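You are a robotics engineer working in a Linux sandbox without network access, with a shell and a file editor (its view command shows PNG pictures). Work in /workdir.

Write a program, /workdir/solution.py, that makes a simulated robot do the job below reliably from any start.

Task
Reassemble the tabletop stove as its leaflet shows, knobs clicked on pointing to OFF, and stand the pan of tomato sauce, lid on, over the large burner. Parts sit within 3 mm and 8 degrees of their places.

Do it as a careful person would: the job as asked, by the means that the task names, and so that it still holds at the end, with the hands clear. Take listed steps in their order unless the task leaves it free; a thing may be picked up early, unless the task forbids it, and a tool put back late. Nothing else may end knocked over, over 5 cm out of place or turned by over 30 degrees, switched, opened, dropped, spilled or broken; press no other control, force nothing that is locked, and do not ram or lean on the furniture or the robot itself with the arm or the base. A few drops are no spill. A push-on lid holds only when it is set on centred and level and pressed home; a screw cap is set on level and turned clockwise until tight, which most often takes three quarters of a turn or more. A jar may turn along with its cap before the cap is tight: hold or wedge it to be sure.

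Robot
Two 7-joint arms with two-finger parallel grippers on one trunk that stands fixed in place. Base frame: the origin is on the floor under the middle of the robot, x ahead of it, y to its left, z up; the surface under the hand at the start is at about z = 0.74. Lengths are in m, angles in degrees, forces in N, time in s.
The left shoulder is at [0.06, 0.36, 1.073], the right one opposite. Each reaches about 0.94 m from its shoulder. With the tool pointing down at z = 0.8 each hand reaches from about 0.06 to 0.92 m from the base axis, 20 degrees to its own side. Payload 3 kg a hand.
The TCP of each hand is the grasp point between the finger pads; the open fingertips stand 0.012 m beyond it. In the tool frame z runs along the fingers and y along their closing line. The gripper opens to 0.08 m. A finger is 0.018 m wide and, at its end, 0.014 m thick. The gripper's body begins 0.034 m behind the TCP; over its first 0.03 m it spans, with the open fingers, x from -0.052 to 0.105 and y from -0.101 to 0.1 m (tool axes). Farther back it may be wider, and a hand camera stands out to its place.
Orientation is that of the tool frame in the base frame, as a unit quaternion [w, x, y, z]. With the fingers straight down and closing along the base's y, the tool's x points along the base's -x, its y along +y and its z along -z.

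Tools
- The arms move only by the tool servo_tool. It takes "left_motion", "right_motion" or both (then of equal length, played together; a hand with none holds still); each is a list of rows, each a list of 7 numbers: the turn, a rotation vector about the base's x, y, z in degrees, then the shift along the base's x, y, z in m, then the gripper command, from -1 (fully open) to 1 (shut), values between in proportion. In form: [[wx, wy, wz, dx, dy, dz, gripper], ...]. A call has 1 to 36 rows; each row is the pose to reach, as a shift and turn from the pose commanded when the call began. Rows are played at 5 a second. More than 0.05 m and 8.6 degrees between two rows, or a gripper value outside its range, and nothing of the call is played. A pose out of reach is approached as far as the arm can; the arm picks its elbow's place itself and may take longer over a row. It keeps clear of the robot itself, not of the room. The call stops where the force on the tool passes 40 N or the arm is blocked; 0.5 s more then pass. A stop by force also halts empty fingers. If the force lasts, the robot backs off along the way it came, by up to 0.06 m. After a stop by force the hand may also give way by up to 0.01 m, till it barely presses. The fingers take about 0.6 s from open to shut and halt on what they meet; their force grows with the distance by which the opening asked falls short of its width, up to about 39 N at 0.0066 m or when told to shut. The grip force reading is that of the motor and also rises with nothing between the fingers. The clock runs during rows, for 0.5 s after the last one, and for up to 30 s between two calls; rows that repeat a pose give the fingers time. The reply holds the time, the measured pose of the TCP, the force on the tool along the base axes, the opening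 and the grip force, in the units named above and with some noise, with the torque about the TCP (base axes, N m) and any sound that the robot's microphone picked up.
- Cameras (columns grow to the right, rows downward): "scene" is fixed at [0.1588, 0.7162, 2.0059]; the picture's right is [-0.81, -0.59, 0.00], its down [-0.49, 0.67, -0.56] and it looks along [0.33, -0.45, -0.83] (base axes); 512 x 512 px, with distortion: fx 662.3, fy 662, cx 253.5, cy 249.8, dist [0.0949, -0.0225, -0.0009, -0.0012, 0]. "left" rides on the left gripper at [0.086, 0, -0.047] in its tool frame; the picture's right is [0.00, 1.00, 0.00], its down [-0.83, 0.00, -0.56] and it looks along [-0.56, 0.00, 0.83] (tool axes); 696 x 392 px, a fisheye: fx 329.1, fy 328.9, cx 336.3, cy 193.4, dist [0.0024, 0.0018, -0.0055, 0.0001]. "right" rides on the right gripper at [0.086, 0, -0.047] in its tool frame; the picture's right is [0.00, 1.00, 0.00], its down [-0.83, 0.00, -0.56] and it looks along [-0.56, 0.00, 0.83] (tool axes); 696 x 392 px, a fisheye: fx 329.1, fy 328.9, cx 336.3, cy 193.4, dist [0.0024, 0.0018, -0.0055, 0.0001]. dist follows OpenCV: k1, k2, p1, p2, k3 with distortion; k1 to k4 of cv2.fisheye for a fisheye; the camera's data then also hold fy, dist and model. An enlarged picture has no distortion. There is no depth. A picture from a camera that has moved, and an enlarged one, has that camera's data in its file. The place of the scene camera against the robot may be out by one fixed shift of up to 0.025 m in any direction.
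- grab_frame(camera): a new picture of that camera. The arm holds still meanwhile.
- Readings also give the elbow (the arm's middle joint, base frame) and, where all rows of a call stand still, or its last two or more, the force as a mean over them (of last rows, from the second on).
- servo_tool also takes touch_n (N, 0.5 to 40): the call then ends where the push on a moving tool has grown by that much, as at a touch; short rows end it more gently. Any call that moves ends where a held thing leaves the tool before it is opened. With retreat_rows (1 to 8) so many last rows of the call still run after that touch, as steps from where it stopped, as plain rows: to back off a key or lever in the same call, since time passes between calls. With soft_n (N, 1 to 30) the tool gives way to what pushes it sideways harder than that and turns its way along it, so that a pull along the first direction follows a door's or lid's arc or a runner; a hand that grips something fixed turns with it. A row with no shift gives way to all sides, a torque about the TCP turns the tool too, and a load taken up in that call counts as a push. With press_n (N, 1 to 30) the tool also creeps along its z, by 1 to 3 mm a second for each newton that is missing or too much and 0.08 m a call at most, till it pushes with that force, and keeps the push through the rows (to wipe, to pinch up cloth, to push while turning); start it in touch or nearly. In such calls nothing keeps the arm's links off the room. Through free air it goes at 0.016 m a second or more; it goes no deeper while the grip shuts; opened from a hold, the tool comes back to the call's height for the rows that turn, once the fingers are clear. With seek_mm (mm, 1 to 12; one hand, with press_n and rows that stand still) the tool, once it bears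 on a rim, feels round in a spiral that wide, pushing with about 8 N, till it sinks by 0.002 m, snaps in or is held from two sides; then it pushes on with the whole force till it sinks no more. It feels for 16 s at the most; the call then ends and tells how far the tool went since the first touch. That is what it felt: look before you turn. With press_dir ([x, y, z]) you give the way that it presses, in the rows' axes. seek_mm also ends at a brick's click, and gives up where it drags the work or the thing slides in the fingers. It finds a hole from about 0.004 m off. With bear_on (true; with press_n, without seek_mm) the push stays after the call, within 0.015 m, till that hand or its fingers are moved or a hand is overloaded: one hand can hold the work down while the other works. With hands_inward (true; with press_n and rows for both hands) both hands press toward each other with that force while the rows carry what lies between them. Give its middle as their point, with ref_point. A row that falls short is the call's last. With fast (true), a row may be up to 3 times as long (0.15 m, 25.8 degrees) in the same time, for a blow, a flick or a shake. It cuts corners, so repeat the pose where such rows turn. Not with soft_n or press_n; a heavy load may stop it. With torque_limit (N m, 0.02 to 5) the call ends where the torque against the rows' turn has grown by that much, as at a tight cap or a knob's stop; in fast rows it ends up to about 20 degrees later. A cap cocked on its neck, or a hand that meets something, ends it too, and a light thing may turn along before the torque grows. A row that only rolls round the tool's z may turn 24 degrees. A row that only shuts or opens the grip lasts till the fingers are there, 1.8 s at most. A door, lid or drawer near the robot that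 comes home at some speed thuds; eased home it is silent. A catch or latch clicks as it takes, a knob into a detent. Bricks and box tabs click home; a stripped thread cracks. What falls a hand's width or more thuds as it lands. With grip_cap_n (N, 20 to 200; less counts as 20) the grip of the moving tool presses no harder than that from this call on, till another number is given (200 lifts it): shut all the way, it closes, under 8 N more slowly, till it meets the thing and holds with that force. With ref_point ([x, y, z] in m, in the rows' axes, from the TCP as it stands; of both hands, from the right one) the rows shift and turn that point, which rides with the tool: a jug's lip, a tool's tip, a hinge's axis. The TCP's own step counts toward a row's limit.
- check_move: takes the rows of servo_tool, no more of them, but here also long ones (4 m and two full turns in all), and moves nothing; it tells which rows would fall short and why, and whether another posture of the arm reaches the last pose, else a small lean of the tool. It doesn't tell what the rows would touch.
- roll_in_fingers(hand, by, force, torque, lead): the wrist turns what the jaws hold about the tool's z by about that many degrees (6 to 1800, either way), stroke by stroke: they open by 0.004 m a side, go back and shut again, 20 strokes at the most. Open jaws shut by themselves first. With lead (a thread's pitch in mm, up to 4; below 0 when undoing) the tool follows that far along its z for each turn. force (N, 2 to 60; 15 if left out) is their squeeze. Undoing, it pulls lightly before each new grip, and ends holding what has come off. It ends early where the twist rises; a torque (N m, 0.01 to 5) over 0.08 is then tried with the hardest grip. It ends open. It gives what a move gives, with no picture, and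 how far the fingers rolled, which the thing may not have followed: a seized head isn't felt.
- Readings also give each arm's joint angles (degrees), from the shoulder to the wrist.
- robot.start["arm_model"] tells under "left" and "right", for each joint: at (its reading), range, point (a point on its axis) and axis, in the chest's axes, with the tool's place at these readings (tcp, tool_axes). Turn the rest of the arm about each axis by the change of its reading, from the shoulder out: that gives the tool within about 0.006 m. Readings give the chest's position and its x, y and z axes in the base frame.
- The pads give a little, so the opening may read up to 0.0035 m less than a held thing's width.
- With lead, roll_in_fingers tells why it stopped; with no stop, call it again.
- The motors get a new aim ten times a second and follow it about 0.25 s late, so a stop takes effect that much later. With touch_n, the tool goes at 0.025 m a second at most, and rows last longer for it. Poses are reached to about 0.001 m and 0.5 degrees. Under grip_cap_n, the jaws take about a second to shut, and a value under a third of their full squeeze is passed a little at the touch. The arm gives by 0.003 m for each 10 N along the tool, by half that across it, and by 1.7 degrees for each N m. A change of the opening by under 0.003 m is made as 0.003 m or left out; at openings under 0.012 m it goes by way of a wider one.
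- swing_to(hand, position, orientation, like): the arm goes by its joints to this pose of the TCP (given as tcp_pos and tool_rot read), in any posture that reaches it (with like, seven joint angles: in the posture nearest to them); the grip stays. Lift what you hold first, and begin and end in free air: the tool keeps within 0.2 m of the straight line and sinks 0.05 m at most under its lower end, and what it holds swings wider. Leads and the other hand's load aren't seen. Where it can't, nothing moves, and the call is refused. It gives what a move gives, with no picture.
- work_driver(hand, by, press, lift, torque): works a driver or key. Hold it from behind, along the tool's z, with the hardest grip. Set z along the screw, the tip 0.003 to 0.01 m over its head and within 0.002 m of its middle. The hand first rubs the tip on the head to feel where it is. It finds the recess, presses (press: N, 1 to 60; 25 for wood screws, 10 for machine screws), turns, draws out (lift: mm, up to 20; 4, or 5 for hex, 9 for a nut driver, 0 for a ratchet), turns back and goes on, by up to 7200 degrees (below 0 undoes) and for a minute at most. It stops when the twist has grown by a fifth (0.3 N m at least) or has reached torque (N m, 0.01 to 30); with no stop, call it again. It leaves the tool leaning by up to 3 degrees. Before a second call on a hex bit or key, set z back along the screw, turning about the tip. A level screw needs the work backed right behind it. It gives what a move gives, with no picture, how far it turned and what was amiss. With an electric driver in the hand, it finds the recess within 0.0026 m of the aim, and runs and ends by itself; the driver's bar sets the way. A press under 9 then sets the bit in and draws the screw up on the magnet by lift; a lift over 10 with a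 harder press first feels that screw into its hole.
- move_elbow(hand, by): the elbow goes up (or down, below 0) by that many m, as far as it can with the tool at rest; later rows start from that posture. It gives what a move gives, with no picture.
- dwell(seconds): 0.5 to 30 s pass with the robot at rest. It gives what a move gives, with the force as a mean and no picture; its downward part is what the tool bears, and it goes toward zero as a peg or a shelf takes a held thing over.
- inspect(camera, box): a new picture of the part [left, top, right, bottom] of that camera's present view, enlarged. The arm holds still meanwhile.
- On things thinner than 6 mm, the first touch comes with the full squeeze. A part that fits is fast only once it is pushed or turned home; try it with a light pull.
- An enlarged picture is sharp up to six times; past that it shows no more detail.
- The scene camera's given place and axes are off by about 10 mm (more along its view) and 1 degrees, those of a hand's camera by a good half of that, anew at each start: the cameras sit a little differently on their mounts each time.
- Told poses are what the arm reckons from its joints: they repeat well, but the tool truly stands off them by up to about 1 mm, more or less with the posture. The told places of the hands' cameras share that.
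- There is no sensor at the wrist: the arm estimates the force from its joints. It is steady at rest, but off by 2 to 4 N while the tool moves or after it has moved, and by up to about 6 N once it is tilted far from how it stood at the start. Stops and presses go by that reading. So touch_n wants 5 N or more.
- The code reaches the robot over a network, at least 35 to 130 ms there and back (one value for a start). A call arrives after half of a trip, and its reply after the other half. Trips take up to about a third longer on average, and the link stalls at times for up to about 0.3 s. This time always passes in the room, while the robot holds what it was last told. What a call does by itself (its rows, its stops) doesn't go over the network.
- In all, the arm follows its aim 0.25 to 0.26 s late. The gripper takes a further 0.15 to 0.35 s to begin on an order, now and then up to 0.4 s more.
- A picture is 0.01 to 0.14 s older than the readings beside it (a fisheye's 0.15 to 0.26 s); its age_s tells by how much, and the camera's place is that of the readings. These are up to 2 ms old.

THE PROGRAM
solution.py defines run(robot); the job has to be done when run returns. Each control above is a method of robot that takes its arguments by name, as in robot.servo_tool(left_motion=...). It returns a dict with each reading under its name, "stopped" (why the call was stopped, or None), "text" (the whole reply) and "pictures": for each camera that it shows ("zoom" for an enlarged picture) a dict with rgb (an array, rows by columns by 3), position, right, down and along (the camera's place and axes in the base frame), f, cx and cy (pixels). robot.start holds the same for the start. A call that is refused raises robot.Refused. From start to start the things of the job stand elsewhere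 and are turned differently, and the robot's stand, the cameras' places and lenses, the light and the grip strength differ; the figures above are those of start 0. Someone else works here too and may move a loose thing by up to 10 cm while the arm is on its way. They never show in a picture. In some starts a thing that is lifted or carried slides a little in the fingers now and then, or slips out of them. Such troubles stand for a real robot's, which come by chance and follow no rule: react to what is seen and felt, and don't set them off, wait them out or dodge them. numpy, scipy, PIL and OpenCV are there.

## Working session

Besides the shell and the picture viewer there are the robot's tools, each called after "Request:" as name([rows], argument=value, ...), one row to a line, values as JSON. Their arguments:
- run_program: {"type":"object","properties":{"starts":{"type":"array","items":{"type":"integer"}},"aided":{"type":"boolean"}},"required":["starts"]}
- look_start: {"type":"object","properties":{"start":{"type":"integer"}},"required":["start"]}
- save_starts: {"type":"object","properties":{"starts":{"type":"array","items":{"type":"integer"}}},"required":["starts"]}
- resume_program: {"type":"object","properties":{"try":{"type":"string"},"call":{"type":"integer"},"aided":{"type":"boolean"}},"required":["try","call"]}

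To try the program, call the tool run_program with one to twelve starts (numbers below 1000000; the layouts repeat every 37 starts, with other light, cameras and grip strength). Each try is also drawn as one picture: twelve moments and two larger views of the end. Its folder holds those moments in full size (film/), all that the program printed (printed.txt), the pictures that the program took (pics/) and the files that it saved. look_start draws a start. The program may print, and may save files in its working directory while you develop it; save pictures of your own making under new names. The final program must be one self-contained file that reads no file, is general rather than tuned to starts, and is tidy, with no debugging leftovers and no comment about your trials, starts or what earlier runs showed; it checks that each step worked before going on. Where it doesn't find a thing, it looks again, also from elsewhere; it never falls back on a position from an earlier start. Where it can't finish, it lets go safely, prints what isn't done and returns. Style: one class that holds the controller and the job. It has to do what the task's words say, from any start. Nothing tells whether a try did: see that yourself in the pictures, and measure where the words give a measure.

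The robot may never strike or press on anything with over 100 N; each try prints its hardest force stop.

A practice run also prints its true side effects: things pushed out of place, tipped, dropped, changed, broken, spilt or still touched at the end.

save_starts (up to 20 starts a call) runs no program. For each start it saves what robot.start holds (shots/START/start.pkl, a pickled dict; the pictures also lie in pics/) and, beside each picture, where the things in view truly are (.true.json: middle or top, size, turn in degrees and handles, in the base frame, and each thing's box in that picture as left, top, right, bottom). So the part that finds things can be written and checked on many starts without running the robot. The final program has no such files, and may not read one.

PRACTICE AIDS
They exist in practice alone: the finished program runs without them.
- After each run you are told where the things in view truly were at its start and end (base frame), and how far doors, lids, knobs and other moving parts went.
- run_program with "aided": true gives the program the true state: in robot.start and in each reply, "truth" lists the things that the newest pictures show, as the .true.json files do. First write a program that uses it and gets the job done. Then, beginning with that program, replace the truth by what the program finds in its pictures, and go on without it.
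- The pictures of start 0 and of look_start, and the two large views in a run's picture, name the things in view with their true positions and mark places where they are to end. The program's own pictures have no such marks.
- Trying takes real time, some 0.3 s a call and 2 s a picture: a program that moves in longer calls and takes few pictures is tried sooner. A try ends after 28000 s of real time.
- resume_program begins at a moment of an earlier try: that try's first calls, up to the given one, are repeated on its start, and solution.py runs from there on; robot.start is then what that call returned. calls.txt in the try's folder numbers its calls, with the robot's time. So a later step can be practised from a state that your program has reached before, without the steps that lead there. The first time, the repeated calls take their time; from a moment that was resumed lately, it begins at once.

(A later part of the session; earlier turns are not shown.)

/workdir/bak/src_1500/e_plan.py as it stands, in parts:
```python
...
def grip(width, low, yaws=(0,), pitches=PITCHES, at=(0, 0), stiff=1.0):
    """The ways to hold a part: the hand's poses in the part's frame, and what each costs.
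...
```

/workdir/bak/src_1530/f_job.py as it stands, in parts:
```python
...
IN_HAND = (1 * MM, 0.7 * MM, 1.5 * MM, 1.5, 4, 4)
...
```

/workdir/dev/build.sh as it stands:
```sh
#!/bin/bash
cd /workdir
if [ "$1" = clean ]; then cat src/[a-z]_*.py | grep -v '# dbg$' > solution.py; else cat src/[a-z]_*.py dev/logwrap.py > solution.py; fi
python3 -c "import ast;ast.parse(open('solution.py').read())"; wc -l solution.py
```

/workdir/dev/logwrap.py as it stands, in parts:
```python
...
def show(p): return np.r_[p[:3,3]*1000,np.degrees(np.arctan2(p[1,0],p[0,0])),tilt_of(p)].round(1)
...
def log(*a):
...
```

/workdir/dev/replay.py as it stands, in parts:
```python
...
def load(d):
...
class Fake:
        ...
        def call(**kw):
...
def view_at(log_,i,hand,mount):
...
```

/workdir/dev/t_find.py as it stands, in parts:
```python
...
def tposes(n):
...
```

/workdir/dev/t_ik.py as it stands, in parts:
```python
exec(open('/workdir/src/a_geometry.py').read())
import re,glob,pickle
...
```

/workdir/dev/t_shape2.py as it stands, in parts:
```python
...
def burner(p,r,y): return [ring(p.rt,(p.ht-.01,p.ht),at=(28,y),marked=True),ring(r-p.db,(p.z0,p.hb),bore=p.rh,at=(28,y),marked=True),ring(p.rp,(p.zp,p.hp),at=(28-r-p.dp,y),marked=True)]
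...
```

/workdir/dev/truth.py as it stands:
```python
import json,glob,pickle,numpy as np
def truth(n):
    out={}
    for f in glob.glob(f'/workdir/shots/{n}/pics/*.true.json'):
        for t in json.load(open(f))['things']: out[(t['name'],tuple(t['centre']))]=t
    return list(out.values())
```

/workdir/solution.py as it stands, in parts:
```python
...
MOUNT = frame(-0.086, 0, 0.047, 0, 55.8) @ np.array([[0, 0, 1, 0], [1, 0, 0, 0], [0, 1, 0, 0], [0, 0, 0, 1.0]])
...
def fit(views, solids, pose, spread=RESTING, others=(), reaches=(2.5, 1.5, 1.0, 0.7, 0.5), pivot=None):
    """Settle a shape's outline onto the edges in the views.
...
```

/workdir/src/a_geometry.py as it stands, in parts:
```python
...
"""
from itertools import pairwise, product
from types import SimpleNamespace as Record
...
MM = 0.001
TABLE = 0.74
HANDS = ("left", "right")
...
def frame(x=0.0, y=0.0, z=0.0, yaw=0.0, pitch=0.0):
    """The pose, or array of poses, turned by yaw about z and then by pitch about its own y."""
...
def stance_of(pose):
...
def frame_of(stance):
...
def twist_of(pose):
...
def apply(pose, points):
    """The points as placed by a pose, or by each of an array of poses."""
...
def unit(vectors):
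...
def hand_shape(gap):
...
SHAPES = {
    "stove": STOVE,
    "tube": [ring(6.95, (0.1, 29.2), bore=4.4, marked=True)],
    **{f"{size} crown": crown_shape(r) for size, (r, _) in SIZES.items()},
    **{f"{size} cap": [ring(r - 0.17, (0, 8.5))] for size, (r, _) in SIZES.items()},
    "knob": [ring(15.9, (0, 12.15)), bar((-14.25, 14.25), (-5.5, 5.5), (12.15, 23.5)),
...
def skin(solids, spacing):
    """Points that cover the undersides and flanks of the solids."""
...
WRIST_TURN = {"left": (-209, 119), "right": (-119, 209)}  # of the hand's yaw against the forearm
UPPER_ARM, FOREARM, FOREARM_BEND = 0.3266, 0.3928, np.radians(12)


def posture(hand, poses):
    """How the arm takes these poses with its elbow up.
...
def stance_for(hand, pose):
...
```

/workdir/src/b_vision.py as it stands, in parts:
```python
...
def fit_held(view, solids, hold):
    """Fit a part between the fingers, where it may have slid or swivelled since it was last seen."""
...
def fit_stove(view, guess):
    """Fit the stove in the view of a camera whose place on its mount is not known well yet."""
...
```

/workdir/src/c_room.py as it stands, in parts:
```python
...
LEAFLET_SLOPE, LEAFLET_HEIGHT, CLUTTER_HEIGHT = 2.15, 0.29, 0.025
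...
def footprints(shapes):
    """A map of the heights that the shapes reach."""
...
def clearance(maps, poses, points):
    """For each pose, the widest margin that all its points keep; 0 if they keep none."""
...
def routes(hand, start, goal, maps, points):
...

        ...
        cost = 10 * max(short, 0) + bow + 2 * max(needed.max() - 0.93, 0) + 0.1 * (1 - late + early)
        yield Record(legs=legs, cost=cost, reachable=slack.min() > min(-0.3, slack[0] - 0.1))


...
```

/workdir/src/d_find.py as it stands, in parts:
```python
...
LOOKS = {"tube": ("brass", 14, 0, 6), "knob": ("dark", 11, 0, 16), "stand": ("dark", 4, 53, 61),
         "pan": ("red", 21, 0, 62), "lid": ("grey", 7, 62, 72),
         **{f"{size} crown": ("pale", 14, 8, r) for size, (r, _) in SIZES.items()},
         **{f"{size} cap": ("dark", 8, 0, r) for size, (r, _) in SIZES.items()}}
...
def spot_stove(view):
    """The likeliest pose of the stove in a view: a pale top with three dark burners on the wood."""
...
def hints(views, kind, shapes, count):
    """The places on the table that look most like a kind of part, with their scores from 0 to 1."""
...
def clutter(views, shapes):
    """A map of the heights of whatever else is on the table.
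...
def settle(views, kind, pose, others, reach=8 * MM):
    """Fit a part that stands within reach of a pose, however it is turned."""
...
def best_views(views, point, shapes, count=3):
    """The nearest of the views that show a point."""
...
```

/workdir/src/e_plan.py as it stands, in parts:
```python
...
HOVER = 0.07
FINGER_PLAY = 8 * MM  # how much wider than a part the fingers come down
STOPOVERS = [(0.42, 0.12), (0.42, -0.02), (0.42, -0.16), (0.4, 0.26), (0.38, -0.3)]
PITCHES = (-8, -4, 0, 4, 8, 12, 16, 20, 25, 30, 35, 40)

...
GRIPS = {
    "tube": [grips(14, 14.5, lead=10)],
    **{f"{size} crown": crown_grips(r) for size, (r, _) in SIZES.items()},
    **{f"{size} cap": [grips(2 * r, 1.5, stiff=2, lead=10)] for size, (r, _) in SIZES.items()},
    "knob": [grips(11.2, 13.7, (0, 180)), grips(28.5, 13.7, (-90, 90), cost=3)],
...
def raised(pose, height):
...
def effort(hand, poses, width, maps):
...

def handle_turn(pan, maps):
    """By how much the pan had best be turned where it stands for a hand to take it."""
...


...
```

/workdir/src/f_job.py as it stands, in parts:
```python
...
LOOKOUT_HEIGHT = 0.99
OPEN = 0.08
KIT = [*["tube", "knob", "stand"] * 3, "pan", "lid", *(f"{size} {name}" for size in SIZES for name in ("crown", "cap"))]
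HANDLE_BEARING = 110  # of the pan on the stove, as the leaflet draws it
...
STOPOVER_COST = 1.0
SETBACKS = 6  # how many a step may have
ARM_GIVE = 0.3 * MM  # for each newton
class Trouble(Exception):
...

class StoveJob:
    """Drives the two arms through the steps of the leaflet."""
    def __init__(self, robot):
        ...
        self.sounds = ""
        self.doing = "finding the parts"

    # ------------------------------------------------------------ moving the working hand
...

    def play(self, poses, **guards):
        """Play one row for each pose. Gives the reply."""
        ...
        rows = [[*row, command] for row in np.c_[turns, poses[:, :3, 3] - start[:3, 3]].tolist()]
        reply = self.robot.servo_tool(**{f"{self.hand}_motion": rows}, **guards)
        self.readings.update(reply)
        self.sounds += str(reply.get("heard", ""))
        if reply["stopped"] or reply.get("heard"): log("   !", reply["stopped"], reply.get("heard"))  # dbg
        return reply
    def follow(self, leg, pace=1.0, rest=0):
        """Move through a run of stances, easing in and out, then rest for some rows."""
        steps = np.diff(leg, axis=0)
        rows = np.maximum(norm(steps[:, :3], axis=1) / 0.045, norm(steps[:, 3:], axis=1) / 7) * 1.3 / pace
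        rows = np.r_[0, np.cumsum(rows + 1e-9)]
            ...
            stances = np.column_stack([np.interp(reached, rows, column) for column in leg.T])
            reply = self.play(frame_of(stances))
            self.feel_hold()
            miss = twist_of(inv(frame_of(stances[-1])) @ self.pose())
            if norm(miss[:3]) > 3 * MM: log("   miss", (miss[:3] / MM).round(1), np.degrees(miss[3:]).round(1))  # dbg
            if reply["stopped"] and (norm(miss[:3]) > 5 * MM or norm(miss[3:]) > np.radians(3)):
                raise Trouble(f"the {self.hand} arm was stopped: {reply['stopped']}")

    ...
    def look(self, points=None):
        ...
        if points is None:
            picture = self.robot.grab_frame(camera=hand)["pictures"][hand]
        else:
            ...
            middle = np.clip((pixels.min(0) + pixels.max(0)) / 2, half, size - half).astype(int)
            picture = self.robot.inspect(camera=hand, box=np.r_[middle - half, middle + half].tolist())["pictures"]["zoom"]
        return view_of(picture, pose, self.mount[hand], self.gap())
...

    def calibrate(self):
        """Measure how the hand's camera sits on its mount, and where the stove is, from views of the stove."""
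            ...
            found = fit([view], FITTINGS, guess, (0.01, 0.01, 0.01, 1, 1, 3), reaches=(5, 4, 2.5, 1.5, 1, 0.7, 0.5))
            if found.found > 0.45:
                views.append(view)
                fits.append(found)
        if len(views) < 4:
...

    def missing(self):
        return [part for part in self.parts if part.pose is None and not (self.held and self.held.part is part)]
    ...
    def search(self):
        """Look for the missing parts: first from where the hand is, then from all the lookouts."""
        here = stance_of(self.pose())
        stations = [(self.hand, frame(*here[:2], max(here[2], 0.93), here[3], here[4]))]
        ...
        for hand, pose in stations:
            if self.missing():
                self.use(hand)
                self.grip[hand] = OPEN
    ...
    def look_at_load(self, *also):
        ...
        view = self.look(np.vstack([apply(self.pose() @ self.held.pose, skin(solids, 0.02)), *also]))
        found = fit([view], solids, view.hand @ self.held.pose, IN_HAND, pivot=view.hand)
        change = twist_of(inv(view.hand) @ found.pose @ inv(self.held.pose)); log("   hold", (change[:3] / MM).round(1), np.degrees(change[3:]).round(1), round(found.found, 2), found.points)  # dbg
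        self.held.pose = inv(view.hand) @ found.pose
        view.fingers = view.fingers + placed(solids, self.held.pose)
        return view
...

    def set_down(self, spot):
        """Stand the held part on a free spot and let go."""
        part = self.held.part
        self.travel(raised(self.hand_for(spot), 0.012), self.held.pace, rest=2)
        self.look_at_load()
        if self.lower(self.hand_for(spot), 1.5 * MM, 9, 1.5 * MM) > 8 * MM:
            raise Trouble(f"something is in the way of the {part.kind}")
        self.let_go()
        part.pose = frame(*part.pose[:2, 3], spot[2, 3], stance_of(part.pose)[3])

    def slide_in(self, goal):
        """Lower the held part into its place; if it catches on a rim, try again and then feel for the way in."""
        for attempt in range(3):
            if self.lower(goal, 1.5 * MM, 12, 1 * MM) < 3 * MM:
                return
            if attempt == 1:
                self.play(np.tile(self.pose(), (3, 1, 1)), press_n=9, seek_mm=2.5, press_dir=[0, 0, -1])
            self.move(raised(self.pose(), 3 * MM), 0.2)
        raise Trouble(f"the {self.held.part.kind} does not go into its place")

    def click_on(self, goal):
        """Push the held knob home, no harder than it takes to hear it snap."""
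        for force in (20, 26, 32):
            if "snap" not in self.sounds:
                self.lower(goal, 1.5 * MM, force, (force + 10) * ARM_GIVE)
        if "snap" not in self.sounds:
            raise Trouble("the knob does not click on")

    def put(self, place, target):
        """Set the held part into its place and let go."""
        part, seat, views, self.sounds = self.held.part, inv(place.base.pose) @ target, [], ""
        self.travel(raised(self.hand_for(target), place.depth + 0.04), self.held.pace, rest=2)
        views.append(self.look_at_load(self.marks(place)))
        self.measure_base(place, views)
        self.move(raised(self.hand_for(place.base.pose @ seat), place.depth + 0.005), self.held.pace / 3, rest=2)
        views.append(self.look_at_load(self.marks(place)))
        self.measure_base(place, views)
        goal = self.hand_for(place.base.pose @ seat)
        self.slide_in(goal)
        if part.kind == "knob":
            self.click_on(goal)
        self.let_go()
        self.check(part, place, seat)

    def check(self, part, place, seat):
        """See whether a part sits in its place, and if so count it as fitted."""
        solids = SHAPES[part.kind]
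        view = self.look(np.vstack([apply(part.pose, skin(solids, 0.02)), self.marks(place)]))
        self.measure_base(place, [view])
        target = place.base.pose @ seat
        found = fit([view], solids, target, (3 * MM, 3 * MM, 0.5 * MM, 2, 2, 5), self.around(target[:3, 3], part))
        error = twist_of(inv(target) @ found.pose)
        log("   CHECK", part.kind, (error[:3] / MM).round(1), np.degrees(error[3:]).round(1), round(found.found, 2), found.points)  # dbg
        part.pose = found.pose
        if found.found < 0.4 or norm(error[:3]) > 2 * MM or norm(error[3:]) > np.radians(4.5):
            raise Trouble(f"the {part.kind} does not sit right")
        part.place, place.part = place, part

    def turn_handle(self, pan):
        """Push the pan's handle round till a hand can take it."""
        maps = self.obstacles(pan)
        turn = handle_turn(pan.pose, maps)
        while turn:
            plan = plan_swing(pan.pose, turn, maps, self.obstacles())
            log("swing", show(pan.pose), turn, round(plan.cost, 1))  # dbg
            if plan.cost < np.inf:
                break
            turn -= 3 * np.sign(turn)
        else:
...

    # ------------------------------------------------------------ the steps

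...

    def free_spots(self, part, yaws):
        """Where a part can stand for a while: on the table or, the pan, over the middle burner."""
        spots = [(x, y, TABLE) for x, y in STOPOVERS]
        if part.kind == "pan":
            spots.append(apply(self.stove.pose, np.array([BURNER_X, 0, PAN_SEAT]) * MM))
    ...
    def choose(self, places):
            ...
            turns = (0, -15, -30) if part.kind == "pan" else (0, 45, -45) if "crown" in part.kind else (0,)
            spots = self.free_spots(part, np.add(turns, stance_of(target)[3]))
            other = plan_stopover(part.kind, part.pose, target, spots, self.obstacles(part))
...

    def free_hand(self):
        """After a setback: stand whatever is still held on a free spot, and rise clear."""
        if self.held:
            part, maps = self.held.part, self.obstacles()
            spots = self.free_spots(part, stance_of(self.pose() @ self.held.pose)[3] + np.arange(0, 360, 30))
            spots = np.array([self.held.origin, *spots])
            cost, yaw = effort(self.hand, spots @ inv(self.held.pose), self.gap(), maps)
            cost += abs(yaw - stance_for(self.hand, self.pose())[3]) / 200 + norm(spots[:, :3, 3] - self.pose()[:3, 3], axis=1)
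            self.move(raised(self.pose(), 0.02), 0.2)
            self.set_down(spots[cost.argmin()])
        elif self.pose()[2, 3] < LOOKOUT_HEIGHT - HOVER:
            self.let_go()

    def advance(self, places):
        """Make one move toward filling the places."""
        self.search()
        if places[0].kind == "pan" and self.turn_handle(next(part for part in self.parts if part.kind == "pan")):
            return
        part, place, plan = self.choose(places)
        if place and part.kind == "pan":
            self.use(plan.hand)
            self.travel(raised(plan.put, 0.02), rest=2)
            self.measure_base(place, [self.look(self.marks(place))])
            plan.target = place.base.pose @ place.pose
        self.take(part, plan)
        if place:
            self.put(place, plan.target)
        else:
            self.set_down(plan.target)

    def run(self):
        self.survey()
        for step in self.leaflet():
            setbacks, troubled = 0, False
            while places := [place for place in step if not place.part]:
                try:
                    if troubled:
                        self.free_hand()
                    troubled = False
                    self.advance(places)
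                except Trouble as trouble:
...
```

```bash
cd /workdir && mkdir -p bak/v3 && cp src/* bak/v3/ && python3 - <<'EOF'
import re
p='src/e_plan.py'; s=open(p).read()
s=s[:s.index('def handle_turn')]+'''def best_push(poses, cost, results, maps):
    """The best of the runs of poses that shut fingers could follow, with the hand for it and its result."""
    options = []
    for hand in HANDS:
        own, yaw = effort(hand, poses, -FINGER_PLAY, maps)
        own = np.where(abs(np.diff(yaw)).max(1) < 90, own.max(1) + cost, np.inf)
        options.append(Record(cost=own.min(), hand=hand, poses=poses[own.argmin()], result=results[own.argmin()]))
    return min(options, key=lambda option: option.cost)


def plan_swing(pan, turn, maps, maps_with_pan):
    """The best way to push the pan's handle round by an angle."""
    side = np.sign(turn)
    radius, slant, pitch = (np.ravel(values) for values in np.meshgrid(
        np.arange(90, 165, 10) * MM, np.arange(-50, 51, 10), np.arange(1, 41, 3)))
    # The fingers' lowest edge passes 8 mm under the handle's top, 4 mm clear of its side.
    clear = (13 + 14 * abs(np.sin(np.radians(slant))) + 8 * np.tan(np.radians(pitch))) * MM
    ways = frame(radius, -side * clear, 33 * MM, side * 90 + slant, pitch) @ FROM_TIP
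    poses = pan @ frame(yaw=np.linspace(0, turn + 2 * side, 6)) @ ways[:, None]
    cost = 15 * (0.16 - radius) + abs(slant) / 40 + pitch / 50
    cost[clearance(maps_with_pan, raised(poses[:, 0], 8 * MM), skin(hand_shape(0), 4 * MM)) == 0] = np.inf
    return best_push(poses, cost, [pan @ frame(yaw=turn)] * len(poses), maps)


def plan_draw(pan, maps):
    """The best way to draw the pan nearer, the fingers hooked just inside its rim and well above the sauce."""
    bearings = np.arange(120, 241, 15)
    toward = frame(*pan[:3, 3], bearings)
    poses = toward[:, None] @ frame(np.linspace(45, 100, 6) * MM, 0, 35 * MM, 0, 20) @ FROM_TIP
    results = toward @ frame(39 * MM) @ inv(toward) @ pan
    free = clearance(maps, results, skin(SHAPES["pan"], 6 * MM)) > 0
    return best_push(poses, np.where(free, abs(bearings - 180) / 60, np.inf), results, maps)


def plan_push(pan, maps, maps_with_pan):
    """The way to push the pan so that a hand can take it by its handle, if it needs that and there is one."""
    turns, (ways,) = np.arange(-60, 61, 3), GRIPS["pan"]
    poses = pan @ frame(yaw=turns) @ ways.poses[0]
    cost = np.min([effort(hand, poses, ways.width, maps)[0] for hand in HANDS], 0) + abs(turns) / 60 + 0.8 * (turns != 0)
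    best = turns[cost.argmin()] if cost.min() < np.inf else 0
    plans = [plan_swing(pan, turn, maps, maps_with_pan) for turn in (best, 0.7 * best, 0.4 * best) if abs(turn) >= 3]
    if cost[turns == 0] == np.inf:
        plans.append(plan_draw(pan, maps))
    return next((plan for plan in plans if plan.cost < np.inf), None)
'''
s=s.replace('''PITCHES = (-8,''','''FROM_TIP = frame(-9 * MM, 0, 12 * MM)  # the hand's frame as seen from the fingertips' lower edge when it leans
PITCHES = (-8,''')
open(p,'w').write(s)

p='src/f_job.py'; s=open(p).read()
def rep(a,b,cnt=1):
    global s
    assert s.count(a)==cnt,(s.count(a),a)
    s=s.replace(a,b)
def between(a,b,new):
    global s
    i=s.index(a); j=s.index(b,i) if b else len(s)
    s=s[:i]+new+s[j:]
rep('''OPEN = 0.08
''','''# Views of the stove for the left hand: y of the point looked at, distance, and the hand's yaw and pitch.
STOVE_VIEWS = ((-0.07, 0.22, -20, 0), (0.12, 0.2, 30, 20), (0.07, 0.22, 55, 0),
               (0.12, 0.2, -100, 0), (0.0, 0.22, -190, 12), (0.07, 0.32, -110, 0))
# Shifts in mm, along the hand's x and y, with which to try a part that catches on a rim.
NUDGES = ((0, 0), (0, 0), (0.7, 0), (-0.7, 0), (0, 0.7), (0, -0.7), (1, 1), (-1, -1), (1, -1), (-1, 1))
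OPEN = 0.08
''')
rep('SETBACKS = 6  # how many a step may have','TRIES = 14  # how many moves a step may take')
rep('''        self.doing = "finding the parts"
''','''        self.surveyed = False
        self.setbacks = 0
''')
rep('''    def play(self, poses, **guards):''','''    def call(self, control, **arguments):
        try:
            return control(**arguments)
        except self.robot.Refused as refusal:
            raise Trouble(f"the robot refused: {refusal}") from refusal

    def play(self, poses, **guards):''')
rep('''self.robot.servo_tool(**{f"{self.hand}_motion": rows}, **guards)''','''self.call(self.robot.servo_tool, **{f"{self.hand}_motion": rows}, **guards)''')
rep('''log("   !", reply["stopped"], reply.get("heard"))''','''log("   !", str(reply["stopped"]).split(": ")[-1][:45], reply.get("heard"))''')
rep('''        steps = np.diff(leg, axis=0)
''','''        slack = posture(self.hand, frame_of(leg)).slack
        if slack.min() < min(LEAST_SLACK, slack[0] - 0.1):
            raise Trouble(f"the {self.hand} arm cannot reach where it should go")
        steps = np.diff(leg, axis=0)
''')
rep('''            reply = self.play(frame_of(stances))
''','''            stopped = self.play(frame_of(stances))["stopped"]
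''')
rep('''            if reply["stopped"] and (norm(miss[:3]) > 5 * MM or norm(miss[3:]) > np.radians(3)):
                raise Trouble(f"the {self.hand} arm was stopped: {reply['stopped']}")''','''            if max(norm(miss[:3]) / (5 * MM), norm(miss[3:]) / np.radians(3)) > (1 if stopped else 3):
                raise Trouble(f"the {self.hand} arm was held up on its way")''')
rep('''self.robot.grab_frame(camera=hand)["pictures"]''','''self.call(self.robot.grab_frame, camera=hand)["pictures"]''')
rep('''            picture = self.robot.inspect(camera=hand, box=np.r_[middle - half, middle + half].tolist())["pictures"]["zoom"]''','''            box = np.r_[middle - half, middle + half].tolist()
            picture = self.call(self.robot.inspect, camera=hand, box=box)["pictures"]["zoom"]''')
between('    def calibrate(self):','    def missing(self):','''    def look_from(self, pose):
        self.grip[self.hand] = OPEN
        self.travel(pose, rest=2)
        return self.look()

    def lookouts(self, hand):
        """Poses from which a hand overlooks its side of the table; after each setback they are turned anew."""
        return [frame(*spot, LOOKOUT_HEIGHT, (0, 30, -30)[self.setbacks % 3]) for spot in LOOKOUTS[hand]]

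    def calibrate(self):
        """Measure how the hand's camera sits on its mount, and where the stove is, from views of the stove."""
        side = 1 if self.hand == "left" else -1
        views, fits = [], []
        for y, distance, yaw, pitch in STOVE_VIEWS:
            point = apply(self.stove.pose, np.array([-0.01, side * y, 0]))
            pose = self.facing(point, distance, side * yaw, pitch)
            if posture(self.hand, pose).slack > 0:
                self.travel(pose, rest=2)
                view = self.look(point + 0.12 * np.vstack([np.eye(3)[:2], -np.eye(3)[:2]]))
                found = fit_stove(view, self.stove.pose)
                if found.found > 0.55:
                    views.append(view)
                    fits.append(found)
        if len(views) < 4:
            raise Trouble(f"the {self.hand} camera cannot make out the stove")
        correction, pose, error = calibrate(views, fits)
        log(self.hand, "calibrated", show(pose), round(error, 2), [round(f.found, 2) for f in fits])  # dbg
        if error > 2:
            raise Trouble(f"the {self.hand} camera's views of the stove do not agree")
        self.mount[self.hand] = self.mount[self.hand] @ correction
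        self.stove.pose = frame(*stance_of(pose)[:4])

    def survey(self):
        """Find the stove, the loose parts and whatever else is on the table."""
        views = []
        for hand in sorted(HANDS, key=lambda hand: hand != self.hand):
            self.use(hand)
            own = [self.look_from(pose) for pose in self.lookouts(hand)]
            if all(mount is MOUNT for mount in self.mount.values()):
                self.stove.pose = max(map(spot_stove, own), key=lambda spot: spot.score).pose
            if self.mount[hand] is MOUNT:
                self.calibrate()
            for view in own:
                view.camera = view.hand @ self.mount[hand]
            views += own
        for part in self.parts:
            if on_table(part):
                part.pose = None
        self.detect(views)
        self.clutter = clutter(views, self.scene())
        self.surveyed = True

''')
between('        here = stance_of(self.pose())','        if self.missing():\n            raise Trouble("cannot find','''        here = self.pose()
        stations = [(self.hand, raised(here, max(0.93 - here[2, 3], 0)))]
        for hand in sorted(HANDS, key=lambda hand: hand != self.hand):
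            stations += [(hand, pose) for pose in sorted(self.lookouts(hand), key=lambda pose: norm((pose - here)[:2, 3]))]
        views = []
        for hand, pose in stations:
            if self.missing():
                self.use(hand)
                views.append(self.look_from(pose))
                self.detect(views)
''')
rep('''        found = fit([view], solids, view.hand @ self.held.pose, IN_HAND, pivot=view.hand)
''','''        found = fit_held(view, solids, self.held.pose)
''')
rep('''        self.held.pose = inv(view.hand) @ found.pose
''','''        if found.found > 0.45:
            self.held.pose = inv(view.hand) @ found.pose
''')
between('    def set_down(self, spot):','    def click_on','''    def set_down(self, spot):
        """Stand the held part on a free spot and let go."""
        part = self.held.part
        self.travel(raised(self.hand_for(spot), 0.015), self.held.pace, rest=2)
        self.look_at_load()
        self.move(raised(self.hand_for(spot), 0.01), self.held.pace / 3)
        if self.lower(self.hand_for(spot), 1.5 * MM, 9, 1.5 * MM) > 7 * MM:
            self.clutter[footprints([(SHAPES[part.kind], spot)]) > 0] = CLUTTER_HEIGHT
            raise Trouble(f"something is in the way of the {part.kind}")
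        self.let_go()
        part.pose = frame(*part.pose[:2, 3], spot[2, 3], stance_of(part.pose)[3])

    def slide_in(self, place, target):
        """Lower the held part into its place; if it catches on a rim, ease off and try beside it."""
        height = place.depth + 4 * MM
        for nudge in NUDGES:
            goal = self.hand_for(target)
            goal[:2, 3] += unit(goal[:2, :2].T).T @ nudge * MM
            self.move(raised(goal, height), 0.2)
            short = self.lower(goal, 1.5 * MM, 12, 1 * MM)
            if short < (3 if place.kind == "knob" else 2) * MM:
                return goal
            height = short + 2 * MM
            self.move(raised(self.pose(), 2 * MM), 0.2)
            self.look_at_load()
        raise Trouble(f"the {place.kind} does not go into its place")

''')
between('    def put(self, place, target):','    # ------------------------------------------------------------ the steps','''    def put(self, place, target):
        """Set the held part into its place and let go."""
        part, seat, self.sounds = self.held.part, inv(place.base.pose) @ target, ""
        self.travel(raised(self.hand_for(target), place.depth + 0.04), self.held.pace, rest=2)
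        high = self.look_at_load(self.marks(place))
        self.measure_base(place, [high])
        self.move(raised(self.hand_for(place.base.pose @ seat), place.depth + 0.008), self.held.pace / 3, rest=2)
        low = self.look_at_load(self.marks(place))
        if place.base is self.stove:  # any other base is mostly hidden by now
            self.measure_base(place, [high, low])
        goal = self.slide_in(place, place.base.pose @ seat)
        if part.kind == "knob":
            self.click_on(goal)
        self.let_go()
        self.check(part, place, seat)

    def check(self, part, place, seat):
        """See whether a part sits in its place, and if so count it as fitted."""
        solids, part.place, place.part = SHAPES[part.kind], None, None
        view = self.look(np.vstack([apply(part.pose, skin(solids, 0.02)), self.marks(place)]))
        self.measure_base(place, [view])
        target = place.base.pose @ seat
        found = fit([view], solids, target, (3 * MM, 3 * MM, 1 * MM, 2, 2, 5), self.around(target[:3, 3], part))
        error = twist_of(inv(target) @ found.pose)
        log("   CHECK", part.kind, (error[:3] / MM).round(1), np.degrees(error[3:]).round(1), round(found.found, 2), found.points)  # dbg
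        part.pose = found.pose
        if (found.found < 0.45 or norm(error[:3]) > 2.5 * MM or error[2] > 1.5 * MM
                or norm(error[3:5]) > np.radians(3) or abs(error[5]) > np.radians(5)):
            raise Trouble(f"the {part.kind} does not sit right")
        part.place, place.part = place, part

    def check_pan(self, pan, lid):
        """See whether the pan has stayed in its place under the lid; if not, take the lid off again."""
        middle = apply(pan.pose, np.array([0.04, 0, 0.04]))
        poses = np.array([self.facing(middle, 0.27, yaw) for yaw in range(-180, 180, 20)])
        arm = posture(self.hand, poses)
        turns = abs(arm.yaw - stance_for(self.hand, self.pose())[3])
        self.travel(poses[(turns + 1000 * (arm.slack < 0.5)).argmin()], rest=2)
        try:
            self.check(pan, pan.place, pan.place.pose)
        except Trouble:
            lid.place.part, lid.place = None, None
            plan = plan_carry("lid", lid.pose, lid.pose, self.obstacles(lid))
            if plan.cost < np.inf:
                self.take(lid, plan)
            raise

    def push_pan(self, pan, plan):
        """Push the pan with shut fingers, and see where it has gone."""
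        sweep, shift = inv(pan.pose) @ plan.poses, inv(pan.pose) @ plan.result
        log("push", show(pan.pose), "to", show(plan.result), round(plan.cost, 1))  # dbg
        self.approach(pan, plan.hand, plan.poses[0], 0)
        sweep = stance_for(self.hand, pan.pose @ sweep)
        if self.lower(frame_of(sweep[0]), 5 * MM, 9) > 3 * MM:
            raise Trouble("the hand met something on its way down to the pan")
        guess, pan.pose = pan.pose @ shift, None
        self.follow(sweep, 0.2)
        self.follow(np.array([sweep[-1], (sweep[-1] + sweep[-2]) / 2]), 0.2)
        self.move(raised(self.pose(), HOVER), 0.5, rest=2)
        found = settle([self.look()], "pan", guess, self.scene(), 0.02)
        log("   pushed", show(found.pose), "guess", show(guess), round(found.found, 2), found.points)  # dbg
        if found.found < 0.4:
            raise Trouble("the pan is not where it should be")
        pan.pose = found.pose

''')
between('    def free_hand(self):',None,'''    def free_hand(self):
        """After a setback: stand whatever is still held on a free spot, and rise clear."""
        if self.held:
            part, maps = self.held.part, self.obstacles()
            spots = self.free_spots(part, stance_of(self.held.origin)[3] + np.arange(0, 360, 15), self.held.origin)
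            cost, yaw = effort(self.hand, spots @ inv(self.held.pose), self.gap(), maps)
            cost += abs(yaw - stance_for(self.hand, self.pose())[3]) / 200 + norm(spots[:, :3, 3] - self.pose()[:3, 3], axis=1)
            self.move(raised(self.pose(), 0.02), 0.2)
            if cost.min(initial=np.inf) == np.inf:
                raise Trouble(f"there is nowhere to stand the {part.kind}")
            self.set_down(spots[cost.argmin()])
        elif self.pose()[2, 3] < LOOKOUT_HEIGHT - HOVER:
            self.let_go()

    def advance(self, places):
        """Make one move toward filling the places."""
        if not self.surveyed:
            self.survey()
        self.search()
        pan = self.parts[KIT.index("pan")]
        if places[0].kind == "pan" and on_table(pan) and (plan := plan_push(pan.pose, self.obstacles(pan), self.obstacles())):
            self.push_pan(pan, plan)
            return
        part, place, plan = self.choose(places)
        if place and part is pan:
            self.use(plan.hand)
            self.travel(raised(plan.put, 0.02), rest=2)
            self.measure_base(place, [self.look(self.marks(place))])
            plan.target = place.base.pose @ place.pose
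        self.take(part, plan)
        if not place:
            self.set_down(plan.target)
            return
        self.put(place, plan.target)
        if place.base is pan:
            self.check_pan(pan, part)

    def complete(self, steps):
        """Fill all the places of these steps, those of an earlier step first."""
        troubled = False
        for _ in range(TRIES):
            try:
                if troubled:
                    self.free_hand()
                troubled = False
                self.advance(unfilled(steps))
            except Trouble as trouble:
                log("TROUBLE", trouble)  # dbg
                print(f"Setback: {trouble}.")
                # A missing part explains a setback. Without one, the whole table is looked over again.
                self.surveyed &= bool(self.missing())
                self.setbacks, troubled = self.setbacks + 1, True
            if not unfilled(steps):
                return True
        return False

    def withdraw(self):
        """Let go of whatever is still held where it has something to stand on, and park the hand."""
        with suppress(Trouble):
            self.free_hand()
        with suppress(Trouble):
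            if self.held:
                self.lower(raised(self.pose(), TABLE - (self.pose() @ self.held.pose)[2, 3]), 5 * MM, 9)
                self.let_go()
        with suppress(Trouble):
            self.travel(frame(*PARKED[self.hand]))

    def run(self):
        steps = []
        for step in self.leaflet():
            steps.append(step)
            if not self.complete(steps):
                break
        self.withdraw()
        left = [part.kind for part in self.parts if not part.place]
        print(f"Not done. Still to be fitted: {', '.join(left)}." if left else "The stove is assembled and the lidded pan stands on it.")


def run(robot):
    StoveJob(robot).run()
''')
rep('''    def free_spots(self, part, yaws):
        """Where a part can stand for a while: on the table or, the pan, over the middle burner."""
        spots = [(x, y, TABLE) for x, y in STOPOVERS]
''','''    def free_spots(self, part, yaws, origin):
        """Where a part can stand for a while: on the table or, the pan, over the middle burner."""
        spots = [(x, y, TABLE) for x, y in [origin[:2, 3], *STOPOVERS]]
''')
rep('self.free_spots(part, np.add(turns, stance_of(target)[3]))','self.free_spots(part, np.add(turns, stance_of(target)[3]), part.pose)')
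rep('''class StoveJob:''','''def on_table(part):
    return part.pose is not None and part.pose[2, 3] < TABLE + 0.02


def unfilled(steps):
    """The empty places of the first step that has any."""
    return next((empty for step in steps if (empty := [place for place in step if not place.part])), [])


class StoveJob:''')
open(p,'w').write(s)

p='src/c_room.py'; s=open(p).read()
rep('min(-0.3, slack[0] - 0.1)','min(LEAST_SLACK, slack[0] - 0.1)')
open(p,'w').write(s)
p='src/a_geometry.py'; s=open(p).read()
rep('from itertools import','from contextlib import suppress\nfrom itertools import')
rep('''np.radians(12)
''','''np.radians(12)
LEAST_SLACK = -0.3  # beyond this an arm does not get there
''')
open(p,'w').write(s)
EOF
dev/build.sh; python3 dev/t_views.py "[(-0.07, 0.22, -20, 0), (0.12, 0.2, 30, 20), (0.07, 0.22, 55, 0),(0.12, 0.2, -100, 0), (0.0, 0.22, -190, 12), (0.07, 0.32, -110, 0)]"; grep -h calibrated runs/01[34]*/dbg.txt | cut -c1-120 | awk '{print $2,$(NF-6)}' | tr '\n' ' '
```

```text
1439 solution.py
(-0.07, 0.22, -20, 0) left 3.6 [2.6 0.6 8.5 4.7] right 8.5 [8.5 8.5 8.5 8.5] 0.925
(0.12, 0.2, 30, 20) left 5.0 [3.6 6.1 4.5 5.8] right 4.8 [5.6 6.2 4.9 6.1] 0.91
(0.07, 0.22, 55, 0) left 2.2 [2.7 2.5 2.3 3. ] right 4.5 [5.2 5.3 4.2 4.7] 0.925
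(0.12, 0.2, -100, 0) left 8.5 [8.5 8.5 8.5 8.5] right 8.5 [8.5 8.5 8.5 8.5] 0.908
(0.0, 0.22, -190, 12) left 2.3 [3.5 3.6 1.9 2.8] right 0.6 [1.2 1.2 0.7 1.5] 0.93
(0.07, 0.32, -110, 0) left 8.5 [6.8 8.5 8.5 8.5] right 8.5 [8.5 8.5 8.5 8.5] 1.008
right 0.48 left 0.61 right 0.48 left 0.5 right -7.4 left 0.59 right 0.59 left -5.4 right 0.5 left 2.4 right 0.52 left 0.48 right 0.36 left 0.57 right 2.01 right 0.61 left 0.52 right 0.57 left 0.94 right 0.59 right 0.49 left 0.49 right 0.4 left 0.71 
```

```bash
cd /workdir && cat > dev/t_fp.py <<'EOF'
# from the survey views of runs: the stove's spots, and the best false candidate of each kind
from replay import *
from t_find import tposes
for d in sys.argv[1:]:
    st,L=load(d); n=int(d.split('start')[1])%37; T=tposes(n); stove=[p for k,p in T if k=='stove'][0]
    calls=[(i,kw['camera']) for i,(nm,kw,r) in enumerate(L,1) if nm=='grab_frame'][:7]
    V=[view_at(L,i,h,MOUNT) for i,h in calls]
    sp=[spot_stove(v) for v in V[:4]]
    print(d,[(round(float(s.score),2),int(norm((s.pose-stove)[:2,3])*1000)) for s in sp])
    known=[(SHAPES[k],p) for k,p in T]; line=[]
    for kind in LOOKS:
        best=(0,0,0,0)
        for vs in [V]+[[v] for v in V[1::2]]:
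          for score,spot in hints(vs,kind,known,3):
            near=best_views(vs,np.r_[spot,TABLE+LOOKS[kind][1]*MM],known)
            if near:
                f=settle(near,kind,frame(*spot,TABLE),known)
                if all(norm(p[:3,3]-f.pose[:3,3])>0.02 for _,p in known): best=max(best,(round(float(f.found),2),round(float(score),2),f.points,spot.round(2).tolist()))
        if best[0]>0.35: line.append(f'{kind} {best}')
    print('    ','; '.join(line),flush=True)
EOF
nohup python3 dev/t_fp.py runs/014_start{14,2,20,27,3,5,7} > /tmp/fp.txt 2>&1 &
sleep 1; echo started
```

```text
started
```

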